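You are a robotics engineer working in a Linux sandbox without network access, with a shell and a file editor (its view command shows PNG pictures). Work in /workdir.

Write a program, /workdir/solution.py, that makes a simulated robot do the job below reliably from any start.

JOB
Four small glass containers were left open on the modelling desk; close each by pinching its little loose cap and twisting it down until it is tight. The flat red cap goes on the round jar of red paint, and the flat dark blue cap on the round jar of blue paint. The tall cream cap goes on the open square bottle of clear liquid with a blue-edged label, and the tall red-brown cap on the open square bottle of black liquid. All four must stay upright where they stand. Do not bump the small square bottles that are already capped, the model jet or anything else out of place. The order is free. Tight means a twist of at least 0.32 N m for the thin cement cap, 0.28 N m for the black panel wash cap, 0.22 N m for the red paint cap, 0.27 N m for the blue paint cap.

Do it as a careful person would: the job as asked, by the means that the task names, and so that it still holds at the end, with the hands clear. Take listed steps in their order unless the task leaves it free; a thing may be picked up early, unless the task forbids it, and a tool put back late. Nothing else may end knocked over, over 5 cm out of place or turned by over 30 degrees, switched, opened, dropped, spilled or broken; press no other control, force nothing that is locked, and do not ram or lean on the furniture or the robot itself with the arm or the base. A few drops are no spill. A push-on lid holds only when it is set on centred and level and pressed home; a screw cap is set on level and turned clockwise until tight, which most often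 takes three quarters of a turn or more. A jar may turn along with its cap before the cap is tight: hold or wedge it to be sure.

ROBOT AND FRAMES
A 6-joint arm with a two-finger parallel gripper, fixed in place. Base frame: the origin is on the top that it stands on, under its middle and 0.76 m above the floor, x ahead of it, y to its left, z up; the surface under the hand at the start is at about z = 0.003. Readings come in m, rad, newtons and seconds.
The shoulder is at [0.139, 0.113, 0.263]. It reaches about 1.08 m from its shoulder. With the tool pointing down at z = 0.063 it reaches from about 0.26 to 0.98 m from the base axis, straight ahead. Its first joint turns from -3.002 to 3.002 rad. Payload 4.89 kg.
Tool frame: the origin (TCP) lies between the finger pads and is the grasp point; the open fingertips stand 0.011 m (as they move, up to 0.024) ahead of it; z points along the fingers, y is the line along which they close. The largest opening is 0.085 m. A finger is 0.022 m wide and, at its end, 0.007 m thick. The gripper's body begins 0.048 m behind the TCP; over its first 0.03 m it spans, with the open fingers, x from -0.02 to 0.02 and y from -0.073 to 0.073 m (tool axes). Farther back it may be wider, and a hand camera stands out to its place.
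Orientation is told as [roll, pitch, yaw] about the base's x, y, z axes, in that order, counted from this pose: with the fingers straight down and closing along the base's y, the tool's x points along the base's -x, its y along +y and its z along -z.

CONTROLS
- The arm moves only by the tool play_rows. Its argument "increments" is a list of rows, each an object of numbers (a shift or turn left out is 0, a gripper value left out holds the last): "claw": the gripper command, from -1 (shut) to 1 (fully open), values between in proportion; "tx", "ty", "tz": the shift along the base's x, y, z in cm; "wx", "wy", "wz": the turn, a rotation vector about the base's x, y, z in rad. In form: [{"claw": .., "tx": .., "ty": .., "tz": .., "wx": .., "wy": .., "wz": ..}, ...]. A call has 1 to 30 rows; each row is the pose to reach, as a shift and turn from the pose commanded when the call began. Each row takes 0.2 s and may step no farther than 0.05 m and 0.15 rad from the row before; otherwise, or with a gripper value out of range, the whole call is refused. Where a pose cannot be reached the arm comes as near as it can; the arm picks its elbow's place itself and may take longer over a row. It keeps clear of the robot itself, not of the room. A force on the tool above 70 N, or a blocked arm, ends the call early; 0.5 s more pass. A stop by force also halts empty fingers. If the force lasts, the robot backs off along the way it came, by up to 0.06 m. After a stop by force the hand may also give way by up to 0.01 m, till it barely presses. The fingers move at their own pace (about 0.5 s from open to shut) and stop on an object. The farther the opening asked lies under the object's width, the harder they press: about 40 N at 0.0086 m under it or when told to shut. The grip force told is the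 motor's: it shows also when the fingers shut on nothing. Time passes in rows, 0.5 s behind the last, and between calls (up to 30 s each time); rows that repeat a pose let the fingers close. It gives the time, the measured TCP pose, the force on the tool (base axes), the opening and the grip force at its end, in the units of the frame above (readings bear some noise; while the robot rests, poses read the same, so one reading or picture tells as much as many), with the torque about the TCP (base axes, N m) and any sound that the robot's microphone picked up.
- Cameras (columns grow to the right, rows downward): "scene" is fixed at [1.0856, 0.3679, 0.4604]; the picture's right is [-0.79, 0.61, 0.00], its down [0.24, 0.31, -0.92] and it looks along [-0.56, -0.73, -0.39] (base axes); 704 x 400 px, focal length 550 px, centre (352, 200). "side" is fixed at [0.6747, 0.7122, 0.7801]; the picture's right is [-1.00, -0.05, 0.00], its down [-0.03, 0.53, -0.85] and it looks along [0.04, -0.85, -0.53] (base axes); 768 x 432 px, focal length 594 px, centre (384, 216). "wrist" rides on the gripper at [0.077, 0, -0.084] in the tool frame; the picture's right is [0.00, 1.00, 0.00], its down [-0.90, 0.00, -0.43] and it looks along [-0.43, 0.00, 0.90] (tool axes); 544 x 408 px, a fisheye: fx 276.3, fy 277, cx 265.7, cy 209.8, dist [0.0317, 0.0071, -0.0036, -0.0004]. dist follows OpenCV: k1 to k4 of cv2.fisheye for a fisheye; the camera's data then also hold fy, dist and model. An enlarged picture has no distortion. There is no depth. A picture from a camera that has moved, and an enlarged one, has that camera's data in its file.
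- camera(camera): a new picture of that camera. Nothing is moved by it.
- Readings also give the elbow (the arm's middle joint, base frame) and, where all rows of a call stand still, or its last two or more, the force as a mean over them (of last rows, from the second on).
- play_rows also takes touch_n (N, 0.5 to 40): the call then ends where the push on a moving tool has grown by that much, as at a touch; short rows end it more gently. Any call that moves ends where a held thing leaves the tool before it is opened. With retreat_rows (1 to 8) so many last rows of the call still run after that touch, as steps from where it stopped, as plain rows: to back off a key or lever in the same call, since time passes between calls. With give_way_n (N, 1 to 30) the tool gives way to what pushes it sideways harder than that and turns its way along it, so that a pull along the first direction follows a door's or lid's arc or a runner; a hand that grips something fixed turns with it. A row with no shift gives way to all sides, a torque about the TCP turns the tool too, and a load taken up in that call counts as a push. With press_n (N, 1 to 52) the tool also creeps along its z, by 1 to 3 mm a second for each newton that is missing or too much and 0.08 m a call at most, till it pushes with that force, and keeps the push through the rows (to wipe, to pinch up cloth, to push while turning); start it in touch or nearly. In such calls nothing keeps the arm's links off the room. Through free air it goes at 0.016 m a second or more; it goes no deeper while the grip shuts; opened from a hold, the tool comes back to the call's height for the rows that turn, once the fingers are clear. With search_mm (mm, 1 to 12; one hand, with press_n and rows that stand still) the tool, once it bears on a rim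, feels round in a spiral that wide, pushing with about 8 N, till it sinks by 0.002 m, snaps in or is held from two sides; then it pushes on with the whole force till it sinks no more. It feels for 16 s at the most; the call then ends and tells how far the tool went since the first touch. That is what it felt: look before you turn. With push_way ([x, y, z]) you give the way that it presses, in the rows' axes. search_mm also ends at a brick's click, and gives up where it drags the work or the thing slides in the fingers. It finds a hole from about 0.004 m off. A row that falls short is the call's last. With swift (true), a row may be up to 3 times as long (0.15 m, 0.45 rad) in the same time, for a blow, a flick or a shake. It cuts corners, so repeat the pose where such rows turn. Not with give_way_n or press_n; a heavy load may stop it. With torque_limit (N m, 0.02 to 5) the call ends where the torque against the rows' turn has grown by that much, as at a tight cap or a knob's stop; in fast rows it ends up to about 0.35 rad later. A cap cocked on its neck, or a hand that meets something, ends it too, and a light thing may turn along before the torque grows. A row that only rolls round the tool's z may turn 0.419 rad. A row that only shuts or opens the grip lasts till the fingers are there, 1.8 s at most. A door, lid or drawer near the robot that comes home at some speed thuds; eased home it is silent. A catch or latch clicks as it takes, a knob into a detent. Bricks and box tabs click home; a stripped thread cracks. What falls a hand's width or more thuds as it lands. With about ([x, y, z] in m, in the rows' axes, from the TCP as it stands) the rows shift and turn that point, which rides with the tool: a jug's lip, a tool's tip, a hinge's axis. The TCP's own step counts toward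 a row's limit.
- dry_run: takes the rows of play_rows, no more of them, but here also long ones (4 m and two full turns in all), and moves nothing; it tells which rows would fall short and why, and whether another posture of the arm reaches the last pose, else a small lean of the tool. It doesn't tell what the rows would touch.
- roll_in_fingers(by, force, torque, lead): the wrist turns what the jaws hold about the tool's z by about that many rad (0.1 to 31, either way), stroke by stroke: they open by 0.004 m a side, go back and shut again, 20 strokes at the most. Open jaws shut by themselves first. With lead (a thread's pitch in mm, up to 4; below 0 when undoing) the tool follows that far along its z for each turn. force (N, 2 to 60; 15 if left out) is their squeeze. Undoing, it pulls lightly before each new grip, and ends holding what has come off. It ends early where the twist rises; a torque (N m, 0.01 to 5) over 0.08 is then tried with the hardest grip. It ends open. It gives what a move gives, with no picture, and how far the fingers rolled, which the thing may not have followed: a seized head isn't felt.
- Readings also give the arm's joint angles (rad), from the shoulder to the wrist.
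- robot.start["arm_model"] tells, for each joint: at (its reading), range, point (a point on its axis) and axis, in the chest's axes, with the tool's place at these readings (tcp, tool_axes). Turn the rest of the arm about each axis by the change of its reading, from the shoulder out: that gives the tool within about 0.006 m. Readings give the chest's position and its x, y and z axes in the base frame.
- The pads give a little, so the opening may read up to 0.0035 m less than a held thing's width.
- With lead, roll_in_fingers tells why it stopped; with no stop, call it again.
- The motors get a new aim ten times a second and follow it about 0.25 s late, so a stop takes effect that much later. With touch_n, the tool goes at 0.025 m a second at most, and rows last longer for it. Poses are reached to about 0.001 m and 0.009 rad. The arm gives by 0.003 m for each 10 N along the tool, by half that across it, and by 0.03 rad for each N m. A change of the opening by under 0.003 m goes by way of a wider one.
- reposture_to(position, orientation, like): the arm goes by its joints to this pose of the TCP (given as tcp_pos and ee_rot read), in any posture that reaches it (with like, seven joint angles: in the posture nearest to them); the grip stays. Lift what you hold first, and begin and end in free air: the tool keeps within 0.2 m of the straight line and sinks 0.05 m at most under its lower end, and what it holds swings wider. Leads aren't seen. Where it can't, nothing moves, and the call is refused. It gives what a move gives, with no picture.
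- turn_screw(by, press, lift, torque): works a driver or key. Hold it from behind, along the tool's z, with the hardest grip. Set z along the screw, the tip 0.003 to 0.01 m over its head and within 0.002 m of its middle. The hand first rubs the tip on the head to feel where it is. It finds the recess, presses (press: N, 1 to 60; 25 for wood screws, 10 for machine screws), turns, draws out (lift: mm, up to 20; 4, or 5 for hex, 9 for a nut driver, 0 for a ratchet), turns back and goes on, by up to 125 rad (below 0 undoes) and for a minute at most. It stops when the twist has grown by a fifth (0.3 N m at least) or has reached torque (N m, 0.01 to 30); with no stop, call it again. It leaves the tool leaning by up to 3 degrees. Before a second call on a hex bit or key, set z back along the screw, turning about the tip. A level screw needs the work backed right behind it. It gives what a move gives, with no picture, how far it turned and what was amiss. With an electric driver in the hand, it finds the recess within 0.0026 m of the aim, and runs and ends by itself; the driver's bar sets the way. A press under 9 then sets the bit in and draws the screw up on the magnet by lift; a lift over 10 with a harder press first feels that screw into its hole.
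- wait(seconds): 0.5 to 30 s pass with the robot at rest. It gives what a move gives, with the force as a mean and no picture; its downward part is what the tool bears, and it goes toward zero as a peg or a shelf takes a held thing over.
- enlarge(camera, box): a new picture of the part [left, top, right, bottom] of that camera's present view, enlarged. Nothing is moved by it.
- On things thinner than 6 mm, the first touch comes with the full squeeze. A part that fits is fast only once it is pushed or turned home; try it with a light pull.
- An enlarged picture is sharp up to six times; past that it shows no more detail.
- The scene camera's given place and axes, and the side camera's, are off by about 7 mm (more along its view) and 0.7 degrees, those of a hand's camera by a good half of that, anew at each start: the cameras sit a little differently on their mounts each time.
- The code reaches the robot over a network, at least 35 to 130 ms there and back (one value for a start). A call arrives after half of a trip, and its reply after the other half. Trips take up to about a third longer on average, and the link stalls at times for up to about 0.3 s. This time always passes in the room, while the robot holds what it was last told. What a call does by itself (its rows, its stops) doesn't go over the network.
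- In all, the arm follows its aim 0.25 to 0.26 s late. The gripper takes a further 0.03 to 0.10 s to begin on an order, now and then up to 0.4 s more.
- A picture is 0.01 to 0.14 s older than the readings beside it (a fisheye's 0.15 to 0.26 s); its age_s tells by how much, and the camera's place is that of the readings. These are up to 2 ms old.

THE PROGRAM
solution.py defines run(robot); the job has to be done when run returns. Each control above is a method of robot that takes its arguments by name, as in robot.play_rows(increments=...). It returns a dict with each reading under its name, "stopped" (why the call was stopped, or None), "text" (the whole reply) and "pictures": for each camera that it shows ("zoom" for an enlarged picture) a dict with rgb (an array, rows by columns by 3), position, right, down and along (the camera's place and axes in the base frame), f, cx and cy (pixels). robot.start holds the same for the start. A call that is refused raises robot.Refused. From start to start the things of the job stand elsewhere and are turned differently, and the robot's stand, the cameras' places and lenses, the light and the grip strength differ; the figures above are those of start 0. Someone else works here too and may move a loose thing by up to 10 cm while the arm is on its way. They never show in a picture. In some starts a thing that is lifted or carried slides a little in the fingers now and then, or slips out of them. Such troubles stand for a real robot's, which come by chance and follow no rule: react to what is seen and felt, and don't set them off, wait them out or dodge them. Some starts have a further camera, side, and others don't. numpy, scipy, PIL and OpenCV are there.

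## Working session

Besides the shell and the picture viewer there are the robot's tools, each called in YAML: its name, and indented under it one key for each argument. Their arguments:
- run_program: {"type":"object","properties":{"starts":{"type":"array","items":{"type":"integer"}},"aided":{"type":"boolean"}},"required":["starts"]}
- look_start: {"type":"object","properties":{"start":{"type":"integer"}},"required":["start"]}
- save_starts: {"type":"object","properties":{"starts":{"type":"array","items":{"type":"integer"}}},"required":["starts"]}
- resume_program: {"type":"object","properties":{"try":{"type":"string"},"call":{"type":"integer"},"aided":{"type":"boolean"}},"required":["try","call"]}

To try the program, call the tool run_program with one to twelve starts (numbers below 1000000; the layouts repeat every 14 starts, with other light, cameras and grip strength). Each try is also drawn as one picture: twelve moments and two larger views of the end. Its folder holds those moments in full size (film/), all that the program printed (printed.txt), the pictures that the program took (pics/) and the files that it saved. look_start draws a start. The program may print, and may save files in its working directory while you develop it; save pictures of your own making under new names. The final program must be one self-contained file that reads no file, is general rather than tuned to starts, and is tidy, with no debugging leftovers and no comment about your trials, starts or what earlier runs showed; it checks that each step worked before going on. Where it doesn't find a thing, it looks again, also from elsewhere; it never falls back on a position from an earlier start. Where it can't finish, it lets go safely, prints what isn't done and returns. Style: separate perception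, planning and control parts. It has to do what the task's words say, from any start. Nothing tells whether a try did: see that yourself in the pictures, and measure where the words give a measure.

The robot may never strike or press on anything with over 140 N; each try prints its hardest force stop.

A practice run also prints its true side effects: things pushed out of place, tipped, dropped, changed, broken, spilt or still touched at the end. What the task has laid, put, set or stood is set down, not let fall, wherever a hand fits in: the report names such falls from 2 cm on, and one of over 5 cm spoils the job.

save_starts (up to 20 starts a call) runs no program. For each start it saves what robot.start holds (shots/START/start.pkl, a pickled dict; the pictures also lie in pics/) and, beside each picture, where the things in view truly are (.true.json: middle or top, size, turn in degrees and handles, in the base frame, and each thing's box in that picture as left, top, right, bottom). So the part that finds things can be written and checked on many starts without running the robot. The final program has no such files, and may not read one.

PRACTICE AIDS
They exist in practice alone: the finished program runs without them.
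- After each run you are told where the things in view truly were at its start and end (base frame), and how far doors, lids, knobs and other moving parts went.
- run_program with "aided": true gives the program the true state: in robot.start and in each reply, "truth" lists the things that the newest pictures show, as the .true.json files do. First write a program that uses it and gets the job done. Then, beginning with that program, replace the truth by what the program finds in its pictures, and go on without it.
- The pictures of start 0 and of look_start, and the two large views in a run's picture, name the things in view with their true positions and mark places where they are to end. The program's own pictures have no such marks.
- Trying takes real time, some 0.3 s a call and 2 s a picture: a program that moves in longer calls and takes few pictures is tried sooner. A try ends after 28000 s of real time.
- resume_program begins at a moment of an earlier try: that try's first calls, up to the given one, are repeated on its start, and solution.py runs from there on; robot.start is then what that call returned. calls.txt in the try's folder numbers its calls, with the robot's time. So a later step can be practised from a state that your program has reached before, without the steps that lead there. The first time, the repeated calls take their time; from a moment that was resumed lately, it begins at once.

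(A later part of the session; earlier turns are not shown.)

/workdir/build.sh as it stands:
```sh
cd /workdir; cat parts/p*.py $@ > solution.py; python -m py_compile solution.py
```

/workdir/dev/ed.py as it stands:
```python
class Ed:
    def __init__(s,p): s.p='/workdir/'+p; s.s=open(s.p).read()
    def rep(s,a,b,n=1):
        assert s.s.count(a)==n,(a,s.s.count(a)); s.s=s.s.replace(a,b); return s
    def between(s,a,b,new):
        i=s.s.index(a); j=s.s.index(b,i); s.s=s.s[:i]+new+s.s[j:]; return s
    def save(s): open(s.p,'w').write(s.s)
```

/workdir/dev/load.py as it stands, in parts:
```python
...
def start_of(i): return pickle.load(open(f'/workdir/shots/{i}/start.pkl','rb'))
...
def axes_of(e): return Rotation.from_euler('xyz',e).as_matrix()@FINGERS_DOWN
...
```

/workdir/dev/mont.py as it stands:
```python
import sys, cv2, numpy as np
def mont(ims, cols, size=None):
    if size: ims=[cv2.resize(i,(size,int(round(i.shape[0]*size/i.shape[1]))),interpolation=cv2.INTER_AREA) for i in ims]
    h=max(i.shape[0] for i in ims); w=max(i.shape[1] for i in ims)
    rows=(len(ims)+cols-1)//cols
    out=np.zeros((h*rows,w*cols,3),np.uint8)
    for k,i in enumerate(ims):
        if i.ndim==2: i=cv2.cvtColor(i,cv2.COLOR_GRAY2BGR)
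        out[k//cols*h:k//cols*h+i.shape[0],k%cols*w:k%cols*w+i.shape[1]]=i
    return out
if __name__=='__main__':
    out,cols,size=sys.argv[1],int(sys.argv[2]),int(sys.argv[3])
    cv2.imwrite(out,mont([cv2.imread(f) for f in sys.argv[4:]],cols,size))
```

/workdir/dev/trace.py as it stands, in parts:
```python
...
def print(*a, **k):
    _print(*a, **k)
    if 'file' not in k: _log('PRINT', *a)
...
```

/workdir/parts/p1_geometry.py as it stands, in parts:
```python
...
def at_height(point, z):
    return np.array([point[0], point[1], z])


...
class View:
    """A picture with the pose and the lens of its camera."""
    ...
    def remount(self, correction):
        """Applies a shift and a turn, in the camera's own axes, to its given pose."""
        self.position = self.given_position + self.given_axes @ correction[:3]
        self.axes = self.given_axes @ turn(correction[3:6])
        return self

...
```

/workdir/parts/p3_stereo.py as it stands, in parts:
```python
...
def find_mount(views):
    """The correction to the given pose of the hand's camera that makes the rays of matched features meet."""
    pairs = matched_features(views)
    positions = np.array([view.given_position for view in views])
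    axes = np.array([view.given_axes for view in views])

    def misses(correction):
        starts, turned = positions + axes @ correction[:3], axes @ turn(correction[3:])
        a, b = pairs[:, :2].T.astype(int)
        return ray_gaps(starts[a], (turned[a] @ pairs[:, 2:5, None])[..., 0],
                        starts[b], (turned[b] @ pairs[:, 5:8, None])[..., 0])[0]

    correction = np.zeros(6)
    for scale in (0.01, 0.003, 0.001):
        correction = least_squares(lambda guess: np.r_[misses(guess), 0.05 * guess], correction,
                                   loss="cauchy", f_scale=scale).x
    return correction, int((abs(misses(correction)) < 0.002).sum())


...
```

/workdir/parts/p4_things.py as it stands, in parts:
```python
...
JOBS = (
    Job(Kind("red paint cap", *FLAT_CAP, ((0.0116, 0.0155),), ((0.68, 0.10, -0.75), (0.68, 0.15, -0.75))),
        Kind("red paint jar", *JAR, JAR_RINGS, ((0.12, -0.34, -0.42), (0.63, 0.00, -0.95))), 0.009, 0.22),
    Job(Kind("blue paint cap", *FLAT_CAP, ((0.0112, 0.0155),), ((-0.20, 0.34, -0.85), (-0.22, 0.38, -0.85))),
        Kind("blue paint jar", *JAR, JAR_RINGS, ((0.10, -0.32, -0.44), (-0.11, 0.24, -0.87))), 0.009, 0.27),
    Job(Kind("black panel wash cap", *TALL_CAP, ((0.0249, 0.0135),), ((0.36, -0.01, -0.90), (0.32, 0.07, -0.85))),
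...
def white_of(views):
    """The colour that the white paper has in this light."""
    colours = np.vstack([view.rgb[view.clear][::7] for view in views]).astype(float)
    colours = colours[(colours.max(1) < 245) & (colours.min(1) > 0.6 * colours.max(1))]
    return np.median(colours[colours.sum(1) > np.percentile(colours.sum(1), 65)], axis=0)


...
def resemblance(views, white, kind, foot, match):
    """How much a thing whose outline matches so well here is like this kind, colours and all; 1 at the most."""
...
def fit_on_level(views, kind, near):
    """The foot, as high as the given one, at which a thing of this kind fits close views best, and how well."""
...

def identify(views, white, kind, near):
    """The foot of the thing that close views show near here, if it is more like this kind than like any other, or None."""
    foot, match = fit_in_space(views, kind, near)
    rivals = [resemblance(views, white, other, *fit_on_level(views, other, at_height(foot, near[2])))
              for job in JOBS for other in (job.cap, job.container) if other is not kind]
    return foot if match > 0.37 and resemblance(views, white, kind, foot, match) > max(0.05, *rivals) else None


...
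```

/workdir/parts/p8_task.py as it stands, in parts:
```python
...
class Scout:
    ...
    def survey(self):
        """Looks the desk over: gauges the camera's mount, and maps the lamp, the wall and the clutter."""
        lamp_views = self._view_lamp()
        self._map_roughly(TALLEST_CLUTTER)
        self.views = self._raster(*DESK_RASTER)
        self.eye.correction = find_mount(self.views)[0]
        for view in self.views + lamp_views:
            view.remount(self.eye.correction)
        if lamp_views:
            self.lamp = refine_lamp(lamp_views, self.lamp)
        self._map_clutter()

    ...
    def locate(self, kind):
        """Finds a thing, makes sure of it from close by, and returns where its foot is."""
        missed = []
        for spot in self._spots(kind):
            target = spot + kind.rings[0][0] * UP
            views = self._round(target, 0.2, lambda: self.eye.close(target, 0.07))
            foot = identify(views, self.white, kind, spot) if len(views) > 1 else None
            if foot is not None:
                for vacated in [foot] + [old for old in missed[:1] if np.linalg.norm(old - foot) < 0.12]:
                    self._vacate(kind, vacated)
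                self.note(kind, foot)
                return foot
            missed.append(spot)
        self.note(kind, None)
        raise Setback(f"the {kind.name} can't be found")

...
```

```bash
cd /workdir && ls runs/039_start1004/pics | sed -n '/^73[0-9]_/p' | tr '\n' ' '; cat runs/039_start1004/pics/738_zoom.json | head -c 900; echo; ls runs/039_start1004/; cat > dev/t39.py <<'EOF'
# re-judge every close fit of some runs
import sys; sys.path.insert(0,'/workdir/dev')
from load import *
import re
num=lambda s: np.array([float(x) for x in re.findall(r'-?\d+\.?\d*',s)])
KINDS={k.name:k for j in JOBS for k in (j.cap,j.container)}
def pic(f):
    p=json.load(open(f[:-4]+'.json')); p['rgb']=cv2.imread(f)[...,::-1]; return p
def runs_fits(run):
    L=open(run+'/trace.txt').read().split('\n')
    sv=[l for l in L if '] survey' in l][0]; mount=num(sv.split('mount')[1])[:6]/1000; level=float(sv.split('level')[1].split()[0]); ncall=int(num(sv)[0])
    s0=start_of(0); w0=View(s0['pictures']['wrist']); R0=axes_of(s0['ee_rot']); lp=R0.T@(w0.position-s0['tcp_pos']); la=R0.T@w0.axes
    def view(f,wide=None):
        p=pic(f); v=View(p)
        return v.remount(mount)
    files=sorted(glob.glob(run+'/pics/*.png'),key=lambda f:int(os.path.basename(f).split('_')[0])); idx=lambda f:int(os.path.basename(f).split('_')[0])
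    wides=[]
    for f in files:
        if 'wrist' in f and 15<idx(f)<=ncall:
            v=View(pic(f)); R=v.axes@la.T; wides.append(View(pic(f),(v.position-R@lp,R,0.02)))
    white=white_of(wides)
    for i,l in enumerate(L):
        m=re.match(r'\[(\d+) \d+\] fit (.*) (\d) \[(.*?)\] match (\S+)',l)
        if m:
            n=int(m[1]); fs=[f for f in files if 'zoom' in f and idx(f)<=n][-int(m[3]):]
            yield n,KINDS[m[2]],[view(f) for f in fs],num(m[4])/1000,float(m[5]),white,level,'rejected' in L[i+1]
if __name__=='__main__':
  for run in sys.argv[1:]:
    for n,kind,views,foot,match,white,level,rej in runs_fits(run):
        if match<0.33 or foot[2]<0.025: continue
        own=resemblance(views,white,kind,*fit_on_level(views,kind,foot))
        riv={o.name:resemblance(views,white,o,*fit_on_level(views,o,at_height(foot,level if o is j.container else foot[2]))) for j in JOBS for o in (j.cap,j.container) if o is not kind}
        b=max(riv,key=riv.get)
        print(run[-8:],n,kind.name[:5],'z %.1f match %.2f own %.3f rival %.3f'%(foot[2]*1000,match,own,riv[b]),b[:20],'REJ' if rej else '',flush=True)
EOF
OMP_NUM_THREADS=1 python dev/t39.py runs/039_start1004 runs/039_start1016 > tmp/a.txt 2>&1 & OMP_NUM_THREADS=1 python dev/t39.py runs/037_start{107,108,109,110,111,113} > tmp/b.txt 2>&1; wait; cat tmp/a.txt | head -60; for k in "red p" "blue " black thin; do grep "$k.* z" tmp/b.txt | sort -k9 -n | awk '{printf "%s/%s/%s ", $(NF>12?7:7),$9,$11}' | head -c 600; echo; done; head -3 tmp/b.txt
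```

```text
calls.txt
cloud.npy
film
film.png
pics
printed.txt
solution.py
trace.txt
tart1004 193 thin  z 48.3 match 0.48 own 0.010 rival 0.282 thin cement 
tart1004 281 thin  z 43.0 match 0.52 own 0.252 rival 0.027 black panel wash cap 
tart1004 407 blue  z 38.5 match 0.74 own 0.001 rival 0.341 blue paint jar 
tart1004 496 blue  z 35.7 match 0.77 own 0.378 rival 0.011 red paint cap 
tart1004 543 red p z 32.1 match 0.48 own 0.000 rival 0.000 red paint jar REJ
tart1004 606 red p z 37.4 match 0.78 own 0.000 rival 0.000 red paint jar 
tart1004 632 red p z 37.5 match 0.78 own 0.000 rival 0.423 red paint jar 
tart1004 638 red p z 37.5 match 0.67 own 0.000 rival 0.341 red paint jar 
tart1004 697 red p z 34.3 match 0.76 own 0.000 rival 0.000 red paint jar 
tart1004 732 black z 42.4 match 0.45 own 0.011 rival 0.314 black panel wash 
tart1004 738 black z 38.5 match 0.42 own 0.011 rival 0.314 black panel wash 
tart1004 754 black z 38.1 match 0.42 own 0.000 rival 0.005 blue paint jar 
tart1004 770 black z 39.5 match 0.43 own 0.000 rival 0.005 blue paint jar 
tart1004 789 black z 37.3 match 0.40 own 0.018 rival 0.441 black panel wash REJ
tart1004 801 black z 38.2 match 0.40 own 0.079 rival 0.178 black panel wash 
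tart1004 818 black z 39.8 match 0.42 own 0.063 rival 0.279 black panel wash REJ
tart1004 830 black z 37.4 match 0.41 own 0.000 rival 0.000 red paint cap 
tart1004 850 black z 37.6 match 0.40 own 0.047 rival 0.401 black panel wash REJ
tart1004 862 black z 37.6 match 0.41 own 0.062 rival 0.338 black panel wash 
tart1004 938 black z 40.0 match 0.42 own 0.057 rival 0.389 black panel wash REJ
tart1004 950 black z 37.8 match 0.40 own 0.064 rival 0.394 black panel wash REJ
tart1004 968 black z 43.8 match 0.54 own 0.000 rival 0.037 blue paint jar REJ
tart1004 1106 black z 47.1 match 0.74 own 0.000 rival 0.000 red paint cap 
tart1004 1173 black z 42.6 match 0.67 own 0.000 rival 0.000 red paint cap 
tart1004 1206 black z 43.3 match 0.75 own 0.298 rival 0.068 red paint cap 
tart1004 1248 black z 42.8 match 0.77 own 0.379 rival 0.098 red paint cap 
tart1016 187 thin  z 47.2 match 0.60 own 0.063 rival 0.396 thin cement 
tart1016 256 thin  z 42.0 match 0.58 own 0.310 rival 0.045 black panel wash cap 
tart1016 368 blue  z 39.7 match 0.75 own 0.001 rival 0.323 blue paint jar 
tart1016 417 blue  z 35.9 match 0.71 own 0.479 rival 0.021 red paint cap 
tart1016 469 red p z 32.7 match 0.46 own 0.000 rival 0.000 red paint jar REJ
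tart1016 536 red p z 38.4 match 0.73 own 0.000 rival 0.353 red paint jar 
tart1016 567 red p z 38.8 match 0.75 own 0.000 rival 0.285 red paint jar 
tart1016 573 red p z 38.1 match 0.74 own 0.000 rival 0.285 red paint jar 
tart1016 638 red p z 35.7 match 0.74 own 0.286 rival 0.006 black panel wash cap 
tart1016 671 black z 38.6 match 0.36 own 0.009 rival 0.293 black panel wash REJ
tart1016 755 black z 49.0 match 0.69 own 0.035 rival 0.301 black panel wash 
tart1016 822 black z 43.4 match 0.69 own 0.292 rival 0.050 red paint cap 
tart1016 850 black z 43.7 match 0.69 own 0.289 rival 0.044 red paint cap 
tart1016 891 black z 43.3 match 0.69 own 0.329 rival 0.091 red paint cap 
match/own/rival match/own/rival match/own/rival match/own/rival match/own/rival match/own/rival match/own/rival match/own/rival match/own/rival match/own/rival match/own/rival match/own/rival 
0.72/0.000/0.000 0.72/0.000/0.000 0.67/0.000/0.000 0.73/0.000/0.000 0.65/0.000/0.000 0.75/0.002/0.309 0.74/0.241/0.010 0.68/0.273/0.012 0.76/0.297/0.011 0.73/0.348/0.011 0.68/0.376/0.014 0.65/0.404/0.013 
0.74/0.000/0.000 0.73/0.000/0.104 0.72/0.000/0.000 0.68/0.000/0.018 0.68/0.000/0.000 0.73/0.000/0.000 0.67/0.322/0.071 0.72/0.328/0.056 0.71/0.334/0.063 0.74/0.342/0.115 0.73/0.349/0.065 0.69/0.366/0.094 
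0.56/0.000/0.005 0.52/0.003/0.326 0.55/0.011/0.184 0.58/0.037/0.332 0.56/0.046/0.382 0.56/0.072/0.300 0.56/0.121/0.022 0.59/0.137/0.027 0.55/0.245/0.035 0.54/0.293/0.054 0.54/0.325/0.067 0.59/0.327/0.052 
start107 161 thin  z 47.4 match 0.58 own 0.037 rival 0.332 thin cement 
start107 225 thin  z 41.5 match 0.59 own 0.327 rival 0.052 black panel wash cap 
start107 287 blue  z 39.6 match 0.75 own 0.002 rival 0.309 blue paint jar cat: runs/039_start1004/pics/738_zoom.json: No such file or directory
```

```bash
cd /workdir && ls runs/039_start1004/pics/*.png | xargs -n1 basename | sort -n | tr '\n' ' ' | sed 's/.png//g' | cut -c1-900; echo; grep -v play_rows runs/039_start1004/calls.txt | sed -n '1,50p' | tr '\n' ';' | cut -c1-1200; echo; ls runs/039_start1004/pics/*.png | wc -l; grep -vc play_rows runs/039_start1004/calls.txt
```

```text
000_scene 000_side 000_wrist 003_scene 004_wrist 007_scene 008_wrist 013_scene 014_wrist 017_scene 018_wrist 021_wrist 023_wrist 025_wrist 028_wrist 030_wrist 032_wrist 035_wrist 039_wrist 041_wrist 044_wrist 046_wrist 048_wrist 051_wrist 053_wrist 057_wrist 059_wrist 061_wrist 064_wrist 066_wrist 068_wrist 071_wrist 075_wrist 077_wrist 079_wrist 081_wrist 084_wrist 086_wrist 088_wrist 091_zoom 093_zoom 096_zoom 099_zoom 101_zoom 103_zoom 106_zoom 108_zoom 110_zoom 113_zoom 115_zoom 117_zoom 120_zoom 122_zoom 124_zoom 127_zoom 129_zoom 131_zoom 134_zoom 136_zoom 138_zoom 141_zoom 143_zoom 145_zoom 154_zoom 163_zoom 165_zoom 167_zoom 169_zoom 172_wrist 174_wrist 176_wrist 178_zoom 180_zoom 182_zoom 185_zoom 187_zoom 189_zoom 195_zoom 196_wrist 199_zoom 219_zoom 221_zoom 224_zoom 226_zoom 228_zoom 230_zoom 237_zoom 312_zoom 314_zoom 317_zoom 338_zoom 346_zoom 355_zoom 357_zoom 359_zoom 361

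2 5.6 s camera;3 5.7 s camera;5 11.7 s camera;6 11.8 s camera;10 22.8 s camera;11 22.9 s camera;13 31.5 s camera;14 31.6 s camera;16 42.0 s camera;18 43.6 s camera;20 45.5 s camera;22 47.2 s camera;24 49.0 s camera;26 51.0 s camera;28 52.9 s camera;31 60.5 s camera;33 62.0 s camera;35 63.8 s camera;37 65.5 s camera;39 67.3 s camera;41 69.2 s camera;43 70.9 s camera;46 88.9 s camera;48 90.4 s camera;50 91.9 s camera;52 93.5 s camera;54 95.1 s camera;56 96.8 s camera;58 99.6 s camera;61 108.3 s camera;63 110.1 s camera;65 111.6 s camera;67 113.2 s camera;69 114.8 s camera;71 116.4 s camera;73 118.0 s camera;75 151.7 s enlarge;77 156.2 s enlarge;79 161.1 s enlarge;81 194.8 s enlarge;83 199.3 s enlarge;85 203.7 s enlarge;87 214.6 s enlarge;89 219.1 s enlarge;91 223.5 s enlarge;93 233.2 s enlarge;95 237.7 s enlarge;97 242.2 s enlarge;99 253.0 s enlarge;101 257.5 s enlarge;

357
354
```

```bash
cd /workdir && python - <<'EOF'
import sys; sys.path.insert(0,'dev')
from ed import Ed
e=Ed('dev/t39.py')
e.rep("idx=lambda f:int(os.path.basename(f).split('_')[0])\n","files=files[3:]; calls=[int(l.split()[0]) for l in open(run+'/calls.txt') if 'camera' in l or 'enlarge' in l]; assert len(calls)==len(files); idx=dict(zip(files,calls)).get\n")
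e.save()
EOF
OMP_NUM_THREADS=1 python dev/t39.py runs/039_start1004 runs/039_start1016 runs/037_start107 > tmp/a.txt 2>&1 & OMP_NUM_THREADS=1 python dev/t39.py runs/037_start{108,109,110,111,113} > tmp/b.txt 2>&1; wait; grep "1004.*black z\|REJ" tmp/a.txt | head -60; for k in "red p" "blue " black thin; do cat tmp/a.txt tmp/b.txt | grep -v "1004.*black z\|REJ" | grep "$k *z" | sed 's/.*match//' | sort -k3 -n | awk '{printf "%s/%s/%s ", $1,$3,$5}' | head -c 600; echo; done
```

```text
tart1004 543 red p z 32.1 match 0.48 own 0.000 rival 0.436 red paint jar REJ
tart1004 732 black z 42.4 match 0.45 own 0.070 rival 0.420 black panel wash 
tart1004 738 black z 38.5 match 0.42 own 0.064 rival 0.363 black panel wash 
tart1004 754 black z 38.1 match 0.42 own 0.068 rival 0.379 black panel wash 
tart1004 770 black z 39.5 match 0.43 own 0.060 rival 0.404 black panel wash 
tart1004 789 black z 37.3 match 0.40 own 0.056 rival 0.387 black panel wash REJ
tart1004 801 black z 38.2 match 0.40 own 0.057 rival 0.341 black panel wash 
tart1004 818 black z 39.8 match 0.42 own 0.067 rival 0.384 black panel wash REJ
tart1004 830 black z 37.4 match 0.41 own 0.055 rival 0.387 black panel wash 
tart1004 850 black z 37.6 match 0.40 own 0.051 rival 0.339 black panel wash REJ
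tart1004 862 black z 37.6 match 0.41 own 0.058 rival 0.409 black panel wash 
tart1004 938 black z 40.0 match 0.42 own 0.060 rival 0.387 black panel wash REJ
tart1004 950 black z 37.8 match 0.40 own 0.057 rival 0.402 black panel wash REJ
tart1004 968 black z 43.8 match 0.54 own 0.051 rival 0.259 thin cement cap REJ
tart1004 1106 black z 47.1 match 0.74 own 0.477 rival 0.100 red paint cap 
tart1004 1173 black z 42.6 match 0.67 own 0.391 rival 0.111 red paint cap 
tart1004 1206 black z 43.3 match 0.75 own 0.463 rival 0.131 red paint cap 
tart1004 1248 black z 42.8 match 0.77 own 0.484 rival 0.100 red paint cap 
tart1016 469 red p z 32.7 match 0.46 own 0.000 rival 0.423 red paint jar REJ
tart1016 671 black z 38.6 match 0.36 own 0.006 rival 0.315 black panel wash REJ
0.78/0.218/0.019 0.78/0.280/0.027 0.64/0.347/0.009 0.67/0.393/0.025 0.69/0.408/0.009 0.71/0.435/0.009 0.74/0.443/0.014 0.73/0.450/0.013 0.74/0.450/0.016 0.73/0.467/0.017 0.75/0.477/0.010 0.71/0.478/0.022 0.75/0.479/0.015 0.74/0.482/0.018 0.74/0.487/0.015 0.74/0.489/0.009 0.72/0.495/0.023 0.76/0.524/0.016 0.78/0.535/0.016 0.78/0.541/0.019 
0.74/0.380/0.019 0.65/0.393/0.014 0.68/0.396/0.020 0.73/0.399/0.018 0.68/0.413/0.018 0.65/0.417/0.018 0.67/0.451/0.019 0.72/0.472/0.021 0.71/0.476/0.020 0.76/0.505/0.023 0.72/0.509/0.020 0.73/0.523/0.020 0.75/0.535/0.022 0.75/0.540/0.022 0.74/0.561/0.023 0.77/0.592/0.025 
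0.68/0.368/0.140 0.67/0.382/0.124 0.69/0.391/0.113 0.69/0.403/0.129 0.69/0.403/0.132 0.69/0.407/0.116 0.68/0.408/0.116 0.69/0.409/0.135 0.72/0.420/0.115 0.73/0.431/0.116 0.73/0.446/0.134 0.71/0.460/0.170 0.72/0.460/0.195 0.73/0.480/0.116 0.74/0.509/0.128 0.74/0.514/0.140 
0.48/0.194/0.032 0.52/0.239/0.043 0.55/0.243/0.061 0.52/0.265/0.045 0.59/0.273/0.070 0.55/0.280/0.048 0.54/0.290/0.074 0.54/0.292/0.076 0.56/0.292/0.057 0.58/0.301/0.083 0.58/0.306/0.061 0.56/0.308/0.082 0.56/0.312/0.069 0.56/0.315/0.083 0.59/0.341/0.093 0.60/0.342/0.073 
```

```bash
cd /workdir && python - <<'EOF'
import sys; sys.path.insert(0,'dev')
from ed import Ed
e=Ed('parts/p4_things.py')
e.rep('def identify(views, white, kind, near):','def identify(views, white, kind, near, ground):')
e.rep('''    rivals = [resemblance(views, white, other, *fit_on_level(views, other, at_height(foot, near[2])))
              for job in JOBS for other in (job.cap, job.container) if other is not kind]''',
'''    rivals = [resemblance(views, white, other, *fit_on_level(views, other, at_height(foot, level)))
              for job in JOBS for other, level in ((job.cap, near[2]), (job.container, ground)) if other is not kind]''')
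e.save()
e=Ed('parts/p8_task.py')
e.rep('identify(views, self.white, kind, spot) if','identify(views, self.white, kind, spot, self.mat[2]) if')
e.rep('find_mount(self.views)[0]','find_mount(self.views)')
e.save()
e=Ed('parts/p3_stereo.py')
e.rep('return correction, int((abs(misses(correction)) < 0.002).sum())','return correction')
e.save()
EOF
sh build.sh dev/trace.py; rm -rf runs/029_*/pics runs/02[0-6]_*/pics
```

```text
(no output)
```

run_program:
  starts: [114,115,116,117,118,119,120,112]

```text
start 114: the program ran to its end; ended at 1242 s after 643 calls; force stops 0; side effects: none; picture: runs/040_start114/film.png
truly, at the start (base frame, m): black panel wash middle [0.735, -0.45, 0.028], turned -29.0 degrees; thin cement middle [0.831, -0.459, 0.028], turned 71.0 degrees; red paint jar middle [0.782, -0.384, 0.024], turned 73.0 degrees; blue paint jar middle [0.89, -0.33, 0.024], turned 180.0 degrees; grey panel wash middle [0.6, -0.43, 0.028], turned -150.0 degrees; pipette middle [0.442, -0.469, 0.036], turned -92.0 degrees; pipette middle [0.449, -0.461, 0.036], turned -90.0 degrees; pipette middle [0.453, -0.481, 0.033], turned -89.0 degrees; pipette middle [0.444, -0.444, 0.039], turned 135.0 degrees; pipette middle [0.449, -0.443, 0.031], turned 107.0 degrees; pipette middle [0.442, -0.487, 0.029], turned -97.0 degrees; pipette middle [0.444, -0.472, 0.029], turned -96.0 degrees; pipette middle [0.445, -0.45, 0.027], turned -93.0 degrees; pipette middle [0.45, -0.466, 0.027], turned -91.0 degrees; pipette middle [0.444, -0.457, 0.026], turned -93.0 degrees; paint stirrer middle [0.536, -0.528, 0.056], turned 180.0 degrees
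truly, at the end (base frame, m): black panel wash middle [0.734, -0.447, 0.028], turned -25.0 degrees; thin cement middle [0.831, -0.456, 0.028], turned 73.0 degrees; red paint jar middle [0.781, -0.382, 0.024], turned 65.0 degrees; blue paint jar middle [0.891, -0.328, 0.024], turned 163.0 degrees; grey panel wash middle [0.6, -0.43, 0.028], turned -150.0 degrees; model jet middle [0.686, -0.159, 0.075], turned -150.0 degrees; port wing middle [0.567, -0.087, 0.072], turned -138.0 degrees; starboard wing middle [0.69, -0.298, 0.072], turned 18.0 degrees; port wheel middle [0.613, -0.144, 0.035], turned -150.0 degrees; missile pylon middle [0.72, -0.105, 0.031], turned -136.0 degrees; turntable plate middle [0.697, -0.162, 0.02], turned to 0.0 degrees (shut 0.0, open 360.0); paint turntable middle [0.697, -0.162, 0.009], turned -180.0 degrees; port tailplane middle [0.519, -0.177, 0.061], turned to 0.0 degrees (shut 0.0, open 16.0); starboard tailplane middle [0.589, -0.296, 0.061], turned to 0.0 degrees (shut 0.0, open 16.0); work mat middle [0.679, -0.148, 0.004], turned -180.0 degrees; desk lamp shade middle [0.395, -0.19, 0.283], turned to 0.0 degrees (shut 0.0, open 45.0)
truly, parts that move: desk lamp shade turns from 0 (shut) to 45 (open) degrees: 0 at the start, 0 to 0 on the way, 0 at the end; starboard tailplane turns from 0 (shut) to 16 (open) degrees: 0 at the start, 0 to 0 on the way, 0 at the end; port tailplane turns from 0 (shut) to 16 (open) degrees: 0 at the start, 0 to 0 on the way, 0 at the end; turntable plate turns from 0 (shut) to 360 (open) degrees: -0 at the start, -0 to -0 on the way, 0 at the end; port wing spar turns from 48 (shut) to 0 (open) degrees: 0 at the start, 0 to 0 on the way, 0 at the end; speaker key slides from 0 (shut) to 2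 (open) mm: -0 at the start, -0 to -0 on the way, -0 at the end; airbrush trigger slides from 0 (shut) to 3 (open) mm: -0 at the start, -0 to -0 on the way, -0 at the end
red paint jar: closed and tight
blue paint jar: closed and tight
black panel wash: closed and tight
thin cement: closed and tight

start 115: the program ran to its end; ended at 1271 s after 657 calls; force stops 1, the hardest at 70 N; side effects: none; picture: runs/040_start115/film.png
truly, at the start (base frame, m): black panel wash middle [0.785, -0.346, 0.028], turned -176.0 degrees; thin cement middle [0.828, -0.405, 0.028], turned 58.0 degrees; red paint jar middle [0.758, -0.451, 0.024], turned -13.0 degrees; blue paint jar middle [0.939, -0.112, 0.024], turned 7.0 degrees; grey panel wash middle [0.6, -0.43, 0.028], turned -150.0 degrees; desk lamp arm middle [0.204, -0.402, 0.309], turned to 0.0 degrees (shut 0.0, open 75.0); desk lamp plug middle [0.04, -0.574, 0.155], turned -180.0 degrees; desk lamp shade middle [0.395, -0.19, 0.283], turned to 0.0 degrees (shut 0.0, open 45.0); paint dish middle [0.3, -0.43, 0.013], turned 180.0 degrees; pipette middle [0.442, -0.487, 0.029], turned -97.0 degrees; pipette middle [0.449, -0.461, 0.036], turned -90.0 degrees; pipette middle [0.444, -0.444, 0.039], turned 135.0 degrees; desk lamp key middle [0.2, -0.543, 0.012], slid to -0.0 (shut 0.0, open 0.002); pipette middle [0.453, -0.481, 0.033], turned -89.0 degrees; pipette middle [0.441, -0.478, 0.024], turned -93.0 degrees; pipette middle [0.444, -0.457, 0.026], turned -93.0 degrees
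truly, at the end (base frame, m): black panel wash middle [0.784, -0.348, 0.028], turned -169.0 degrees; thin cement middle [0.826, -0.405, 0.028], turned 58.0 degrees; red paint jar middle [0.76, -0.453, 0.024], turned -24.0 degrees; blue paint jar middle [0.939, -0.112, 0.024], turned -9.0 degrees; grey panel wash middle [0.6, -0.43, 0.028], turned -150.0 degrees; model jet middle [0.686, -0.159, 0.075], turned -150.0 degrees; port wing middle [0.567, -0.087, 0.072], turned -138.0 degrees; starboard wing middle [0.69, -0.298, 0.072], turned 18.0 degrees; missile pylon middle [0.72, -0.105, 0.031], turned -136.0 degrees; port wheel middle [0.613, -0.144, 0.035], turned -150.0 degrees; turntable plate middle [0.697, -0.162, 0.02], turned to -0.0 degrees (shut 0.0, open 360.0); paint turntable middle [0.697, -0.162, 0.009], turned 180.0 degrees; work mat middle [0.679, -0.148, 0.004], turned 180.0 degrees; port tailplane middle [0.519, -0.177, 0.061], turned to 0.0 degrees (shut 0.0, open 16.0); starboard tailplane middle [0.589, -0.296, 0.061], turned to 0.0 degrees (shut 0.0, open 16.0); cockpit canopy middle [0.64, -0.044, 0.012], turned 172.0 degrees
truly, parts that move: desk lamp arm turns from 0 (shut) to 75 (open) degrees: 0 at the start, 0 to 0 on the way, 0 at the end; desk lamp shade turns from 0 (shut) to 45 (open) degrees: 0 at the start, 0 to 0 on the way, 0 at the end; desk lamp key slides from 0 (shut) to 2 (open) mm: -0 at the start, -0 to -0 on the way, -0 at the end; port tailplane turns from 0 (shut) to 16 (open) degrees: 0 at the start, 0 to 0 on the way, 0 at the end; starboard tailplane turns from 0 (shut) to 16 (open) degrees: 0 at the start, 0 to 0 on the way, 0 at the end; turntable plate turns from 0 (shut) to 360 (open) degrees: -0 at the start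, -0 to -0 on the way, -0 at the end; port wing spar turns from 48 (shut) to 0 (open) degrees: 0 at the start, 0 to 0 on the way, 0 at the end; speaker key slides from 0 (shut) to 2 (open) mm: -0 at the start, -0 to -0 on the way, -0 at the end
red paint jar: closed and tight
blue paint jar: closed and tight
black panel wash: closed and tight
thin cement: closed and tight

start 116: the program ran to its end; ended at 1484 s after 742 calls; force stops 0; side effects: none; picture: runs/040_start116/film.png
truly, at the start (base frame, m): black panel wash middle [0.677, -0.354, 0.028], turned -159.0 degrees; thin cement middle [0.818, -0.352, 0.028], turned -160.0 degrees; red paint jar middle [0.767, -0.444, 0.024], turned 127.0 degrees; blue paint jar middle [0.838, -0.427, 0.024], turned 170.0 degrees; grey panel wash middle [0.65, -0.43, 0.028], turned -150.0 degrees; desk lamp shade middle [0.445, -0.19, 0.283], turned to 0.0 degrees (shut 0.0, open 45.0); port wing middle [0.617, -0.087, 0.072], turned -138.0 degrees; port tailplane middle [0.569, -0.177, 0.061], turned to 0.0 degrees (shut 0.0, open 16.0); port wheel middle [0.663, -0.144, 0.035], turned -150.0 degrees; model jet middle [0.736, -0.159, 0.075], turned -150.0 degrees; starboard tailplane middle [0.639, -0.296, 0.061], turned to 0.0 degrees (shut 0.0, open 16.0); masking marker middle [0.393, -0.073, 0.009], turned -180.0 degrees; cockpit canopy middle [0.69, -0.044, 0.012], turned 172.0 degrees; starboard wing middle [0.74, -0.298, 0.072], turned 18.0 degrees; turntable plate middle [0.747, -0.162, 0.02], turned to -0.0 degrees (shut 0.0, open 360.0); work mat middle [0.729, -0.148, 0.004], turned 180.0 degrees
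truly, at the end (base frame, m): black panel wash middle [0.672, -0.347, 0.028], turned -154.0 degrees; thin cement middle [0.819, -0.346, 0.028], turned -153.0 degrees; red paint jar middle [0.765, -0.446, 0.024], turned 118.0 degrees; blue paint jar middle [0.839, -0.428, 0.024], turned 151.0 degrees; grey panel wash middle [0.65, -0.43, 0.028], turned -150.0 degrees; model jet middle [0.736, -0.159, 0.075], turned -150.0 degrees; port wing middle [0.617, -0.087, 0.072], turned -138.0 degrees; missile pylon middle [0.77, -0.105, 0.031], turned -136.0 degrees; starboard wing middle [0.74, -0.298, 0.072], turned 18.0 degrees; port wheel middle [0.663, -0.144, 0.035], turned -150.0 degrees; turntable plate middle [0.747, -0.162, 0.02], turned to 0.0 degrees (shut 0.0, open 360.0); paint turntable middle [0.747, -0.162, 0.009], turned -180.0 degrees; port tailplane middle [0.569, -0.177, 0.061], turned to 0.0 degrees (shut 0.0, open 16.0); work mat middle [0.729, -0.148, 0.004], turned -180.0 degrees; starboard tailplane middle [0.639, -0.296, 0.061], turned to 0.0 degrees (shut 0.0, open 16.0); cockpit canopy middle [0.69, -0.044, 0.012], turned 173.0 degrees
truly, parts that move: desk lamp shade turns from 0 (shut) to 45 (open) degrees: 0 at the start, 0 to 0 on the way, 0 at the end; port tailplane turns from 0 (shut) to 16 (open) degrees: 0 at the start, 0 to 0 on the way, 0 at the end; starboard tailplane turns from 0 (shut) to 16 (open) degrees: 0 at the start, 0 to 0 on the way, 0 at the end; turntable plate turns from 0 (shut) to 360 (open) degrees: -0 at the start, -0 to -0 on the way, 0 at the end; port wing spar turns from 48 (shut) to 0 (open) degrees: 0 at the start, 0 to 0 on the way, 0 at the end; airbrush trigger slides from 0 (shut) to 3 (open) mm: -0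 at the start, -0 to -0 on the way, -0 at the end
red paint jar: closed and tight
blue paint jar: closed and tight
black panel wash: closed and tight
thin cement: closed and tight

start 117: the program ran to its end; ended at 1424 s after 712 calls; force stops 0; side effects: none; picture: runs/040_start117/film.png
truly, at the start (base frame, m): black panel wash middle [0.523, -0.403, 0.028], turned 1.0 degrees; thin cement middle [0.83, -0.393, 0.028], turned -163.0 degrees; red paint jar middle [0.733, -0.351, 0.024], turned 38.0 degrees; blue paint jar middle [0.89, -0.33, 0.024], turned 180.0 degrees; grey panel wash middle [0.6, -0.43, 0.028], turned -150.0 degrees; desk lamp shade middle [0.395, -0.19, 0.283], turned to 0.0 degrees (shut 0.0, open 45.0); port tailplane middle [0.519, -0.177, 0.061], turned to 0.0 degrees (shut 0.0, open 16.0); port wing middle [0.567, -0.087, 0.072], turned -138.0 degrees; masking marker middle [0.343, -0.073, 0.009], turned -180.0 degrees; port wheel middle [0.613, -0.144, 0.035], turned -150.0 degrees; lid middle [0.293, -0.092, 0.009], turned 179.0 degrees; model jet middle [0.686, -0.159, 0.075], turned -150.0 degrees; sanding block middle [0.315, -0.225, 0.011], turned -90.0 degrees; starboard tailplane middle [0.589, -0.296, 0.061], turned to 0.0 degrees (shut 0.0, open 16.0); desk lamp arm middle [0.204, -0.402, 0.309], turned to 0.0 degrees (shut 0.0, open 75.0); cockpit canopy middle [0.64, -0.044, 0.012], turned 172.0 degrees
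truly, at the end (base frame, m): black panel wash middle [0.519, -0.4, 0.028], turned 7.0 degrees; thin cement middle [0.828, -0.394, 0.028], turned -158.0 degrees; red paint jar middle [0.732, -0.353, 0.024], turned 24.0 degrees; blue paint jar middle [0.889, -0.331, 0.024], turned 164.0 degrees; grey panel wash middle [0.6, -0.43, 0.028], turned -150.0 degrees; model jet middle [0.686, -0.159, 0.075], turned -150.0 degrees; port wing middle [0.567, -0.087, 0.072], turned -138.0 degrees; starboard wing middle [0.69, -0.298, 0.072], turned 18.0 degrees; missile pylon middle [0.72, -0.105, 0.031], turned -136.0 degrees; port wheel middle [0.613, -0.144, 0.035], turned -150.0 degrees; turntable plate middle [0.697, -0.162, 0.02], turned to -0.0 degrees (shut 0.0, open 360.0); paint turntable middle [0.697, -0.162, 0.009], turned 180.0 degrees; work mat middle [0.679, -0.148, 0.004], turned 180.0 degrees; port tailplane middle [0.519, -0.177, 0.061], turned to 0.0 degrees (shut 0.0, open 16.0); starboard tailplane middle [0.589, -0.296, 0.061], turned to 0.0 degrees (shut 0.0, open 16.0); cockpit canopy middle [0.64, -0.044, 0.012], turned 172.0 degrees
truly, parts that move: desk lamp shade turns from 0 (shut) to 45 (open) degrees: 0 at the start, 0 to 0 on the way, 0 at the end; port tailplane turns from 0 (shut) to 16 (open) degrees: 0 at the start, 0 to 0 on the way, 0 at the end; starboard tailplane turns from 0 (shut) to 16 (open) degrees: 0 at the start, 0 to 0 on the way, 0 at the end; desk lamp arm turns from 0 (shut) to 75 (open) degrees: 0 at the start, 0 to 0 on the way, 0 at the end; turntable plate turns from 0 (shut) to 360 (open) degrees: -0 at the start, -0 to -0 on the way, -0 at the end; port wing spar turns from 48 (shut) to 0 (open) degrees: 0 at the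 start, 0 to 0 on the way, 0 at the end; speaker key slides from 0 (shut) to 2 (open) mm: -0 at the start, -0 to -0 on the way, -0 at the end; airbrush trigger slides from 0 (shut) to 3 (open) mm: -0 at the start, -0 to -0 on the way, -0 at the end
red paint jar: closed and tight
blue paint jar: closed and tight
black panel wash: closed and tight
thin cement: closed and tight

start 118: the program ran to its end; ended at 1285 s after 703 calls; force stops 0; side effects: none; picture: runs/040_start118/film.png
truly, at the start (base frame, m): black panel wash middle [0.723, -0.425, 0.028], turned -47.0 degrees; thin cement middle [0.826, -0.404, 0.028], turned 42.0 degrees; red paint jar middle [0.668, -0.357, 0.024], turned 99.0 degrees; blue paint jar middle [0.883, -0.356, 0.024], turned -91.0 degrees; grey panel wash middle [0.6, -0.43, 0.028], turned -150.0 degrees; desk lamp shade middle [0.395, -0.19, 0.283], turned to 0.0 degrees (shut 0.0, open 45.0); starboard tailplane middle [0.589, -0.296, 0.061], turned to 0.0 degrees (shut 0.0, open 16.0); starboard wing middle [0.69, -0.298, 0.072], turned 18.0 degrees; grey panel wash cap middle [0.6, -0.43, 0.056], turned -150.0 degrees; port tailplane middle [0.519, -0.177, 0.061], turned to 0.0 degrees (shut 0.0, open 16.0); model jet middle [0.686, -0.159, 0.075], turned -150.0 degrees; pipette middle [0.449, -0.443, 0.031], turned 107.0 degrees; port wing middle [0.567, -0.087, 0.072], turned -138.0 degrees; port wheel middle [0.613, -0.144, 0.035], turned -150.0 degrees; copper wire middle [0.581, -0.532, 0.061], turned -176.0 degrees; pipette middle [0.445, -0.45, 0.027], turned -93.0 degrees
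truly, at the end (base frame, m): black panel wash middle [0.722, -0.425, 0.028], turned -45.0 degrees; thin cement middle [0.822, -0.404, 0.028], turned 44.0 degrees; red paint jar middle [0.666, -0.357, 0.024], turned 89.0 degrees; blue paint jar middle [0.882, -0.357, 0.024], turned -110.0 degrees; grey panel wash middle [0.6, -0.43, 0.028], turned -150.0 degrees; model jet middle [0.686, -0.159, 0.075], turned -150.0 degrees; port wing middle [0.567, -0.087, 0.072], turned -138.0 degrees; starboard wing middle [0.69, -0.298, 0.072], turned 18.0 degrees; port wheel middle [0.613, -0.144, 0.035], turned -150.0 degrees; missile pylon middle [0.72, -0.105, 0.031], turned -136.0 degrees; turntable plate middle [0.697, -0.162, 0.02], turned to -0.0 degrees (shut 0.0, open 360.0); paint turntable middle [0.697, -0.162, 0.009], turned -180.0 degrees; port tailplane middle [0.519, -0.177, 0.061], turned to 0.0 degrees (shut 0.0, open 16.0); work mat middle [0.679, -0.148, 0.004], turned -180.0 degrees; starboard tailplane middle [0.589, -0.296, 0.061], turned to 0.0 degrees (shut 0.0, open 16.0); desk lamp shade middle [0.395, -0.19, 0.283], turned to 0.0 degrees (shut 0.0, open 45.0)
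truly, parts that move: desk lamp shade turns from 0 (shut) to 45 (open) degrees: 0 at the start, 0 to 0 on the way, 0 at the end; starboard tailplane turns from 0 (shut) to 16 (open) degrees: 0 at the start, 0 to 0 on the way, 0 at the end; port tailplane turns from 0 (shut) to 16 (open) degrees: 0 at the start, 0 to 0 on the way, 0 at the end; turntable plate turns from 0 (shut) to 360 (open) degrees: -0 at the start, -0 to -0 on the way, -0 at the end; port wing spar turns from 48 (shut) to 0 (open) degrees: 0 at the start, 0 to 0 on the way, 0 at the end; speaker key slides from 0 (shut) to 2 (open) mm: -0 at the start, -0 to -0 on the way, -0 at the end; airbrush trigger slides from 0 (shut) to 3 (open) mm: -0 at the start, -0 to -0 on the way, -0 at the end; starboard wing spar turns from 48 (shut) to 0 (open) degrees: 0 at the start, 0 to 0 on the way, 0 at the end
red paint jar: closed and tight
blue paint jar: closed and tight
black panel wash: closed and tight
thin cement: closed and tight

start 119: the program ran to its end; ended at 1498 s after 726 calls; force stops 0; side effects: none; picture: runs/040_start119/film.png
truly, at the start (base frame, m): black panel wash middle [0.734, -0.383, 0.028], turned -16.0 degrees; thin cement middle [0.638, -0.358, 0.028], turned 170.0 degrees; red paint jar middle [0.533, -0.39, 0.024], turned -147.0 degrees; blue paint jar middle [0.89, -0.33, 0.024], turned 180.0 degrees; grey panel wash middle [0.6, -0.43, 0.028], turned -150.0 degrees; port wing middle [0.567, -0.087, 0.072], turned -138.0 degrees; desk lamp shade middle [0.395, -0.19, 0.283], turned to 0.0 degrees (shut 0.0, open 45.0); cockpit canopy middle [0.64, -0.045, 0.012], turned 172.0 degrees; port tailplane middle [0.519, -0.177, 0.061], turned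 to 0.0 degrees (shut 0.0, open 16.0); masking marker middle [0.343, -0.073, 0.009], turned -180.0 degrees; port wheel middle [0.613, -0.144, 0.035], turned -150.0 degrees; model jet middle [0.686, -0.16, 0.075], turned -150.0 degrees; missile pylon middle [0.72, -0.105, 0.031], turned -136.0 degrees; lid middle [0.293, -0.093, 0.009], turned 179.0 degrees; work mat middle [0.679, -0.148, 0.004], turned 180.0 degrees; turntable plate middle [0.697, -0.162, 0.02], turned to -0.0 degrees (shut 0.0, open 360.0)
truly, at the end (base frame, m): black panel wash middle [0.73, -0.381, 0.028], turned -14.0 degrees; thin cement middle [0.632, -0.355, 0.028], turned -173.0 degrees; red paint jar middle [0.532, -0.39, 0.024], turned -160.0 degrees; blue paint jar middle [0.889, -0.329, 0.024], turned 162.0 degrees; grey panel wash middle [0.6, -0.43, 0.028], turned -150.0 degrees; model jet middle [0.686, -0.16, 0.075], turned -150.0 degrees; port wing middle [0.567, -0.087, 0.072], turned -138.0 degrees; starboard wing middle [0.69, -0.299, 0.072], turned 18.0 degrees; missile pylon middle [0.72, -0.105, 0.031], turned -136.0 degrees; port wheel middle [0.613, -0.144, 0.035], turned -150.0 degrees; turntable plate middle [0.697, -0.162, 0.02], turned to -0.0 degrees (shut 0.0, open 360.0); paint turntable middle [0.697, -0.162, 0.009], turned 180.0 degrees; work mat middle [0.679, -0.148, 0.004], turned 180.0 degrees; port tailplane middle [0.519, -0.177, 0.061], turned to 0.0 degrees (shut 0.0, open 16.0); starboard tailplane middle [0.589, -0.296, 0.061], turned to 0.0 degrees (shut 0.0, open 16.0); cockpit canopy middle [0.64, -0.045, 0.012], turned 172.0 degrees
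truly, parts that move: desk lamp shade turns from 0 (shut) to 45 (open) degrees: 0 at the start, 0 to 0 on the way, 0 at the end; port tailplane turns from 0 (shut) to 16 (open) degrees: 0 at the start, 0 to 0 on the way, 0 at the end; turntable plate turns from 0 (shut) to 360 (open) degrees: -0 at the start, -0 to -0 on the way, -0 at the end; starboard tailplane turns from 0 (shut) to 16 (open) degrees: 0 at the start, 0 to 0 on the way, 0 at the end; port wing spar turns from 48 (shut) to 0 (open) degrees: 0 at the start, 0 to 0 on the way, 0 at the end; speaker key slides from 0 (shut) to 2 (open) mm: -0 at the start, -0 to -0 on the way, -0 at the end; airbrush trigger slides from 0 (shut) to 3 (open) mm: -0 at the start, -0 to -0 on the way, -0 at the end
red paint jar: closed and tight
blue paint jar: closed and tight
black panel wash: closed and tight
thin cement: closed and tight

start 120: the program ran to its end; ended at 1287 s after 645 calls; force stops 0; side effects: none; picture: runs/040_start120/film.png
truly, at the start (base frame, m): black panel wash middle [0.767, -0.473, 0.028], turned -133.0 degrees; thin cement middle [0.823, -0.37, 0.028], turned -147.0 degrees; red paint jar middle [0.701, -0.411, 0.024], turned -46.0 degrees; blue paint jar middle [0.89, -0.33, 0.024], turned 180.0 degrees; grey panel wash middle [0.6, -0.43, 0.028], turned -150.0 degrees; desk lamp shade middle [0.395, -0.19, 0.283], turned to 0.0 degrees (shut 0.0, open 45.0); starboard tailplane middle [0.589, -0.296, 0.061], turned to 0.0 degrees (shut 0.0, open 16.0); starboard wing middle [0.69, -0.299, 0.072], turned 18.0 degrees; port tailplane middle [0.519, -0.177, 0.061], turned to 0.0 degrees (shut 0.0, open 16.0); model jet middle [0.686, -0.16, 0.075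], turned -150.0 degrees; port wing middle [0.567, -0.087, 0.072], turned -138.0 degrees; port wheel middle [0.613, -0.144, 0.035], turned -150.0 degrees; grey panel wash cap middle [0.6, -0.43, 0.056], turned -150.0 degrees; turntable plate middle [0.697, -0.162, 0.02], turned to -0.0 degrees (shut 0.0, open 360.0); paint turntable middle [0.697, -0.162, 0.009], turned 180.0 degrees; work mat middle [0.679, -0.148, 0.004], turned 180.0 degrees
truly, at the end (base frame, m): black panel wash middle [0.768, -0.47, 0.028], turned -128.0 degrees; thin cement middle [0.822, -0.369, 0.028], turned -146.0 degrees; red paint jar middle [0.696, -0.406, 0.024], turned -57.0 degrees; blue paint jar middle [0.891, -0.331, 0.024], turned 162.0 degrees; grey panel wash middle [0.6, -0.43, 0.028], turned -150.0 degrees; model jet middle [0.686, -0.16, 0.075], turned -150.0 degrees; port wing middle [0.567, -0.087, 0.072], turned -138.0 degrees; starboard wing middle [0.69, -0.299, 0.072], turned 18.0 degrees; missile pylon middle [0.72, -0.105, 0.031], turned -136.0 degrees; port wheel middle [0.613, -0.144, 0.035], turned -150.0 degrees; turntable plate middle [0.697, -0.162, 0.02], turned to -0.0 degrees (shut 0.0, open 360.0); paint turntable middle [0.697, -0.162, 0.009], turned 180.0 degrees; work mat middle [0.679, -0.148, 0.004], turned 180.0 degrees; port tailplane middle [0.519, -0.177, 0.061], turned to 0.0 degrees (shut 0.0, open 16.0); starboard tailplane middle [0.589, -0.296, 0.061], turned to 0.0 degrees (shut 0.0, open 16.0); cockpit canopy middle [0.64, -0.045, 0.012], turned 172.0 degrees
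truly, parts that move: desk lamp shade turns from 0 (shut) to 45 (open) degrees: 0 at the start, 0 to 0 on the way, 0 at the end; starboard tailplane turns from 0 (shut) to 16 (open) degrees: 0 at the start, 0 to 0 on the way, 0 at the end; port tailplane turns from 0 (shut) to 16 (open) degrees: 0 at the start, 0 to 0 on the way, 0 at the end; turntable plate turns from 0 (shut) to 360 (open) degrees: -0 at the start, -0 to -0 on the way, -0 at the end; port wing spar turns from 48 (shut) to 0 (open) degrees: 0 at the start, 0 to 0 on the way, 0 at the end; speaker key slides from 0 (shut) to 2 (open) mm: -0 at the start, -0 to -0 on the way, -0 at the end; airbrush trigger slides from 0 (shut) to 3 (open) mm: -0 at the start, -0 to -0 on the way, -0 at the end
red paint jar: closed and tight
blue paint jar: closed and tight
black panel wash: closed and tight
thin cement: closed and tight

start 112: the program ran to its end; ended at 1386 s after 698 calls; force stops 0; side effects: none; picture: runs/040_start112/film.png
truly, at the start (base frame, m): black panel wash middle [0.828, -0.458, 0.028], turned -56.0 degrees; thin cement middle [0.811, -0.384, 0.028], turned 128.0 degrees; red paint jar middle [0.694, -0.382, 0.024], turned 23.0 degrees; blue paint jar middle [0.89, -0.33, 0.024], turned 180.0 degrees; grey panel wash middle [0.6, -0.43, 0.028], turned -150.0 degrees; port wing middle [0.567, -0.087, 0.072], turned -138.0 degrees; cockpit canopy middle [0.64, -0.044, 0.012], turned 172.0 degrees; port wheel middle [0.613, -0.144, 0.035], turned -150.0 degrees; missile pylon middle [0.72, -0.105, 0.031], turned -136.0 degrees; model jet middle [0.686, -0.159, 0.075], turned -150.0 degrees; port tailplane middle [0.519, -0.177, 0.061], turned to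 0.0 degrees (shut 0.0, open 16.0); red paint cap middle [0.8, -0.04, 0.012], turned 180.0 degrees; desk lamp shade middle [0.395, -0.19, 0.283], turned to 0.0 degrees (shut 0.0, open 45.0); work mat middle [0.679, -0.148, 0.004], turned 180.0 degrees; turntable plate middle [0.697, -0.162, 0.02], turned to -0.0 degrees (shut 0.0, open 360.0); paint turntable middle [0.697, -0.162, 0.009], turned -180.0 degrees
truly, at the end (base frame, m): black panel wash middle [0.828, -0.456, 0.028], turned -53.0 degrees; thin cement middle [0.813, -0.382, 0.028], turned 139.0 degrees; red paint jar middle [0.694, -0.38, 0.024], turned 10.0 degrees; blue paint jar middle [0.891, -0.329, 0.024], turned 161.0 degrees; grey panel wash middle [0.6, -0.43, 0.028], turned -150.0 degrees; model jet middle [0.686, -0.159, 0.075], turned -150.0 degrees; port wing middle [0.567, -0.087, 0.072], turned -138.0 degrees; starboard wing middle [0.69, -0.298, 0.072], turned 18.0 degrees; port wheel middle [0.613, -0.144, 0.035], turned -150.0 degrees; missile pylon middle [0.72, -0.105, 0.031], turned -136.0 degrees; turntable plate middle [0.697, -0.162, 0.02], turned to -0.0 degrees (shut 0.0, open 360.0); paint turntable middle [0.697, -0.162, 0.009], turned -180.0 degrees; port tailplane middle [0.519, -0.177, 0.061], turned to 0.0 degrees (shut 0.0, open 16.0); work mat middle [0.679, -0.148, 0.004], turned -180.0 degrees; starboard tailplane middle [0.589, -0.296, 0.061], turned to 0.0 degrees (shut 0.0, open 16.0); desk lamp shade middle [0.395, -0.19, 0.283], turned to 0.0 degrees (shut 0.0, open 45.0)
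truly, parts that move: port tailplane turns from 0 (shut) to 16 (open) degrees: 0 at the start, 0 to 0 on the way, 0 at the end; desk lamp shade turns from 0 (shut) to 45 (open) degrees: 0 at the start, 0 to 0 on the way, 0 at the end; turntable plate turns from 0 (shut) to 360 (open) degrees: -0 at the start, -0 to -0 on the way, -0 at the end; starboard tailplane turns from 0 (shut) to 16 (open) degrees: 0 at the start, 0 to 0 on the way, 0 at the end; port wing spar turns from 48 (shut) to 0 (open) degrees: 0 at the start, 0 to 0 on the way, 0 at the end; airbrush trigger slides from 0 (shut) to 3 (open) mm: -0 at the start, -0 to -0 on the way, -0 at the end
red paint jar: closed and tight
blue paint jar: closed and tight
black panel wash: closed and tight
thin cement: closed and tight
```

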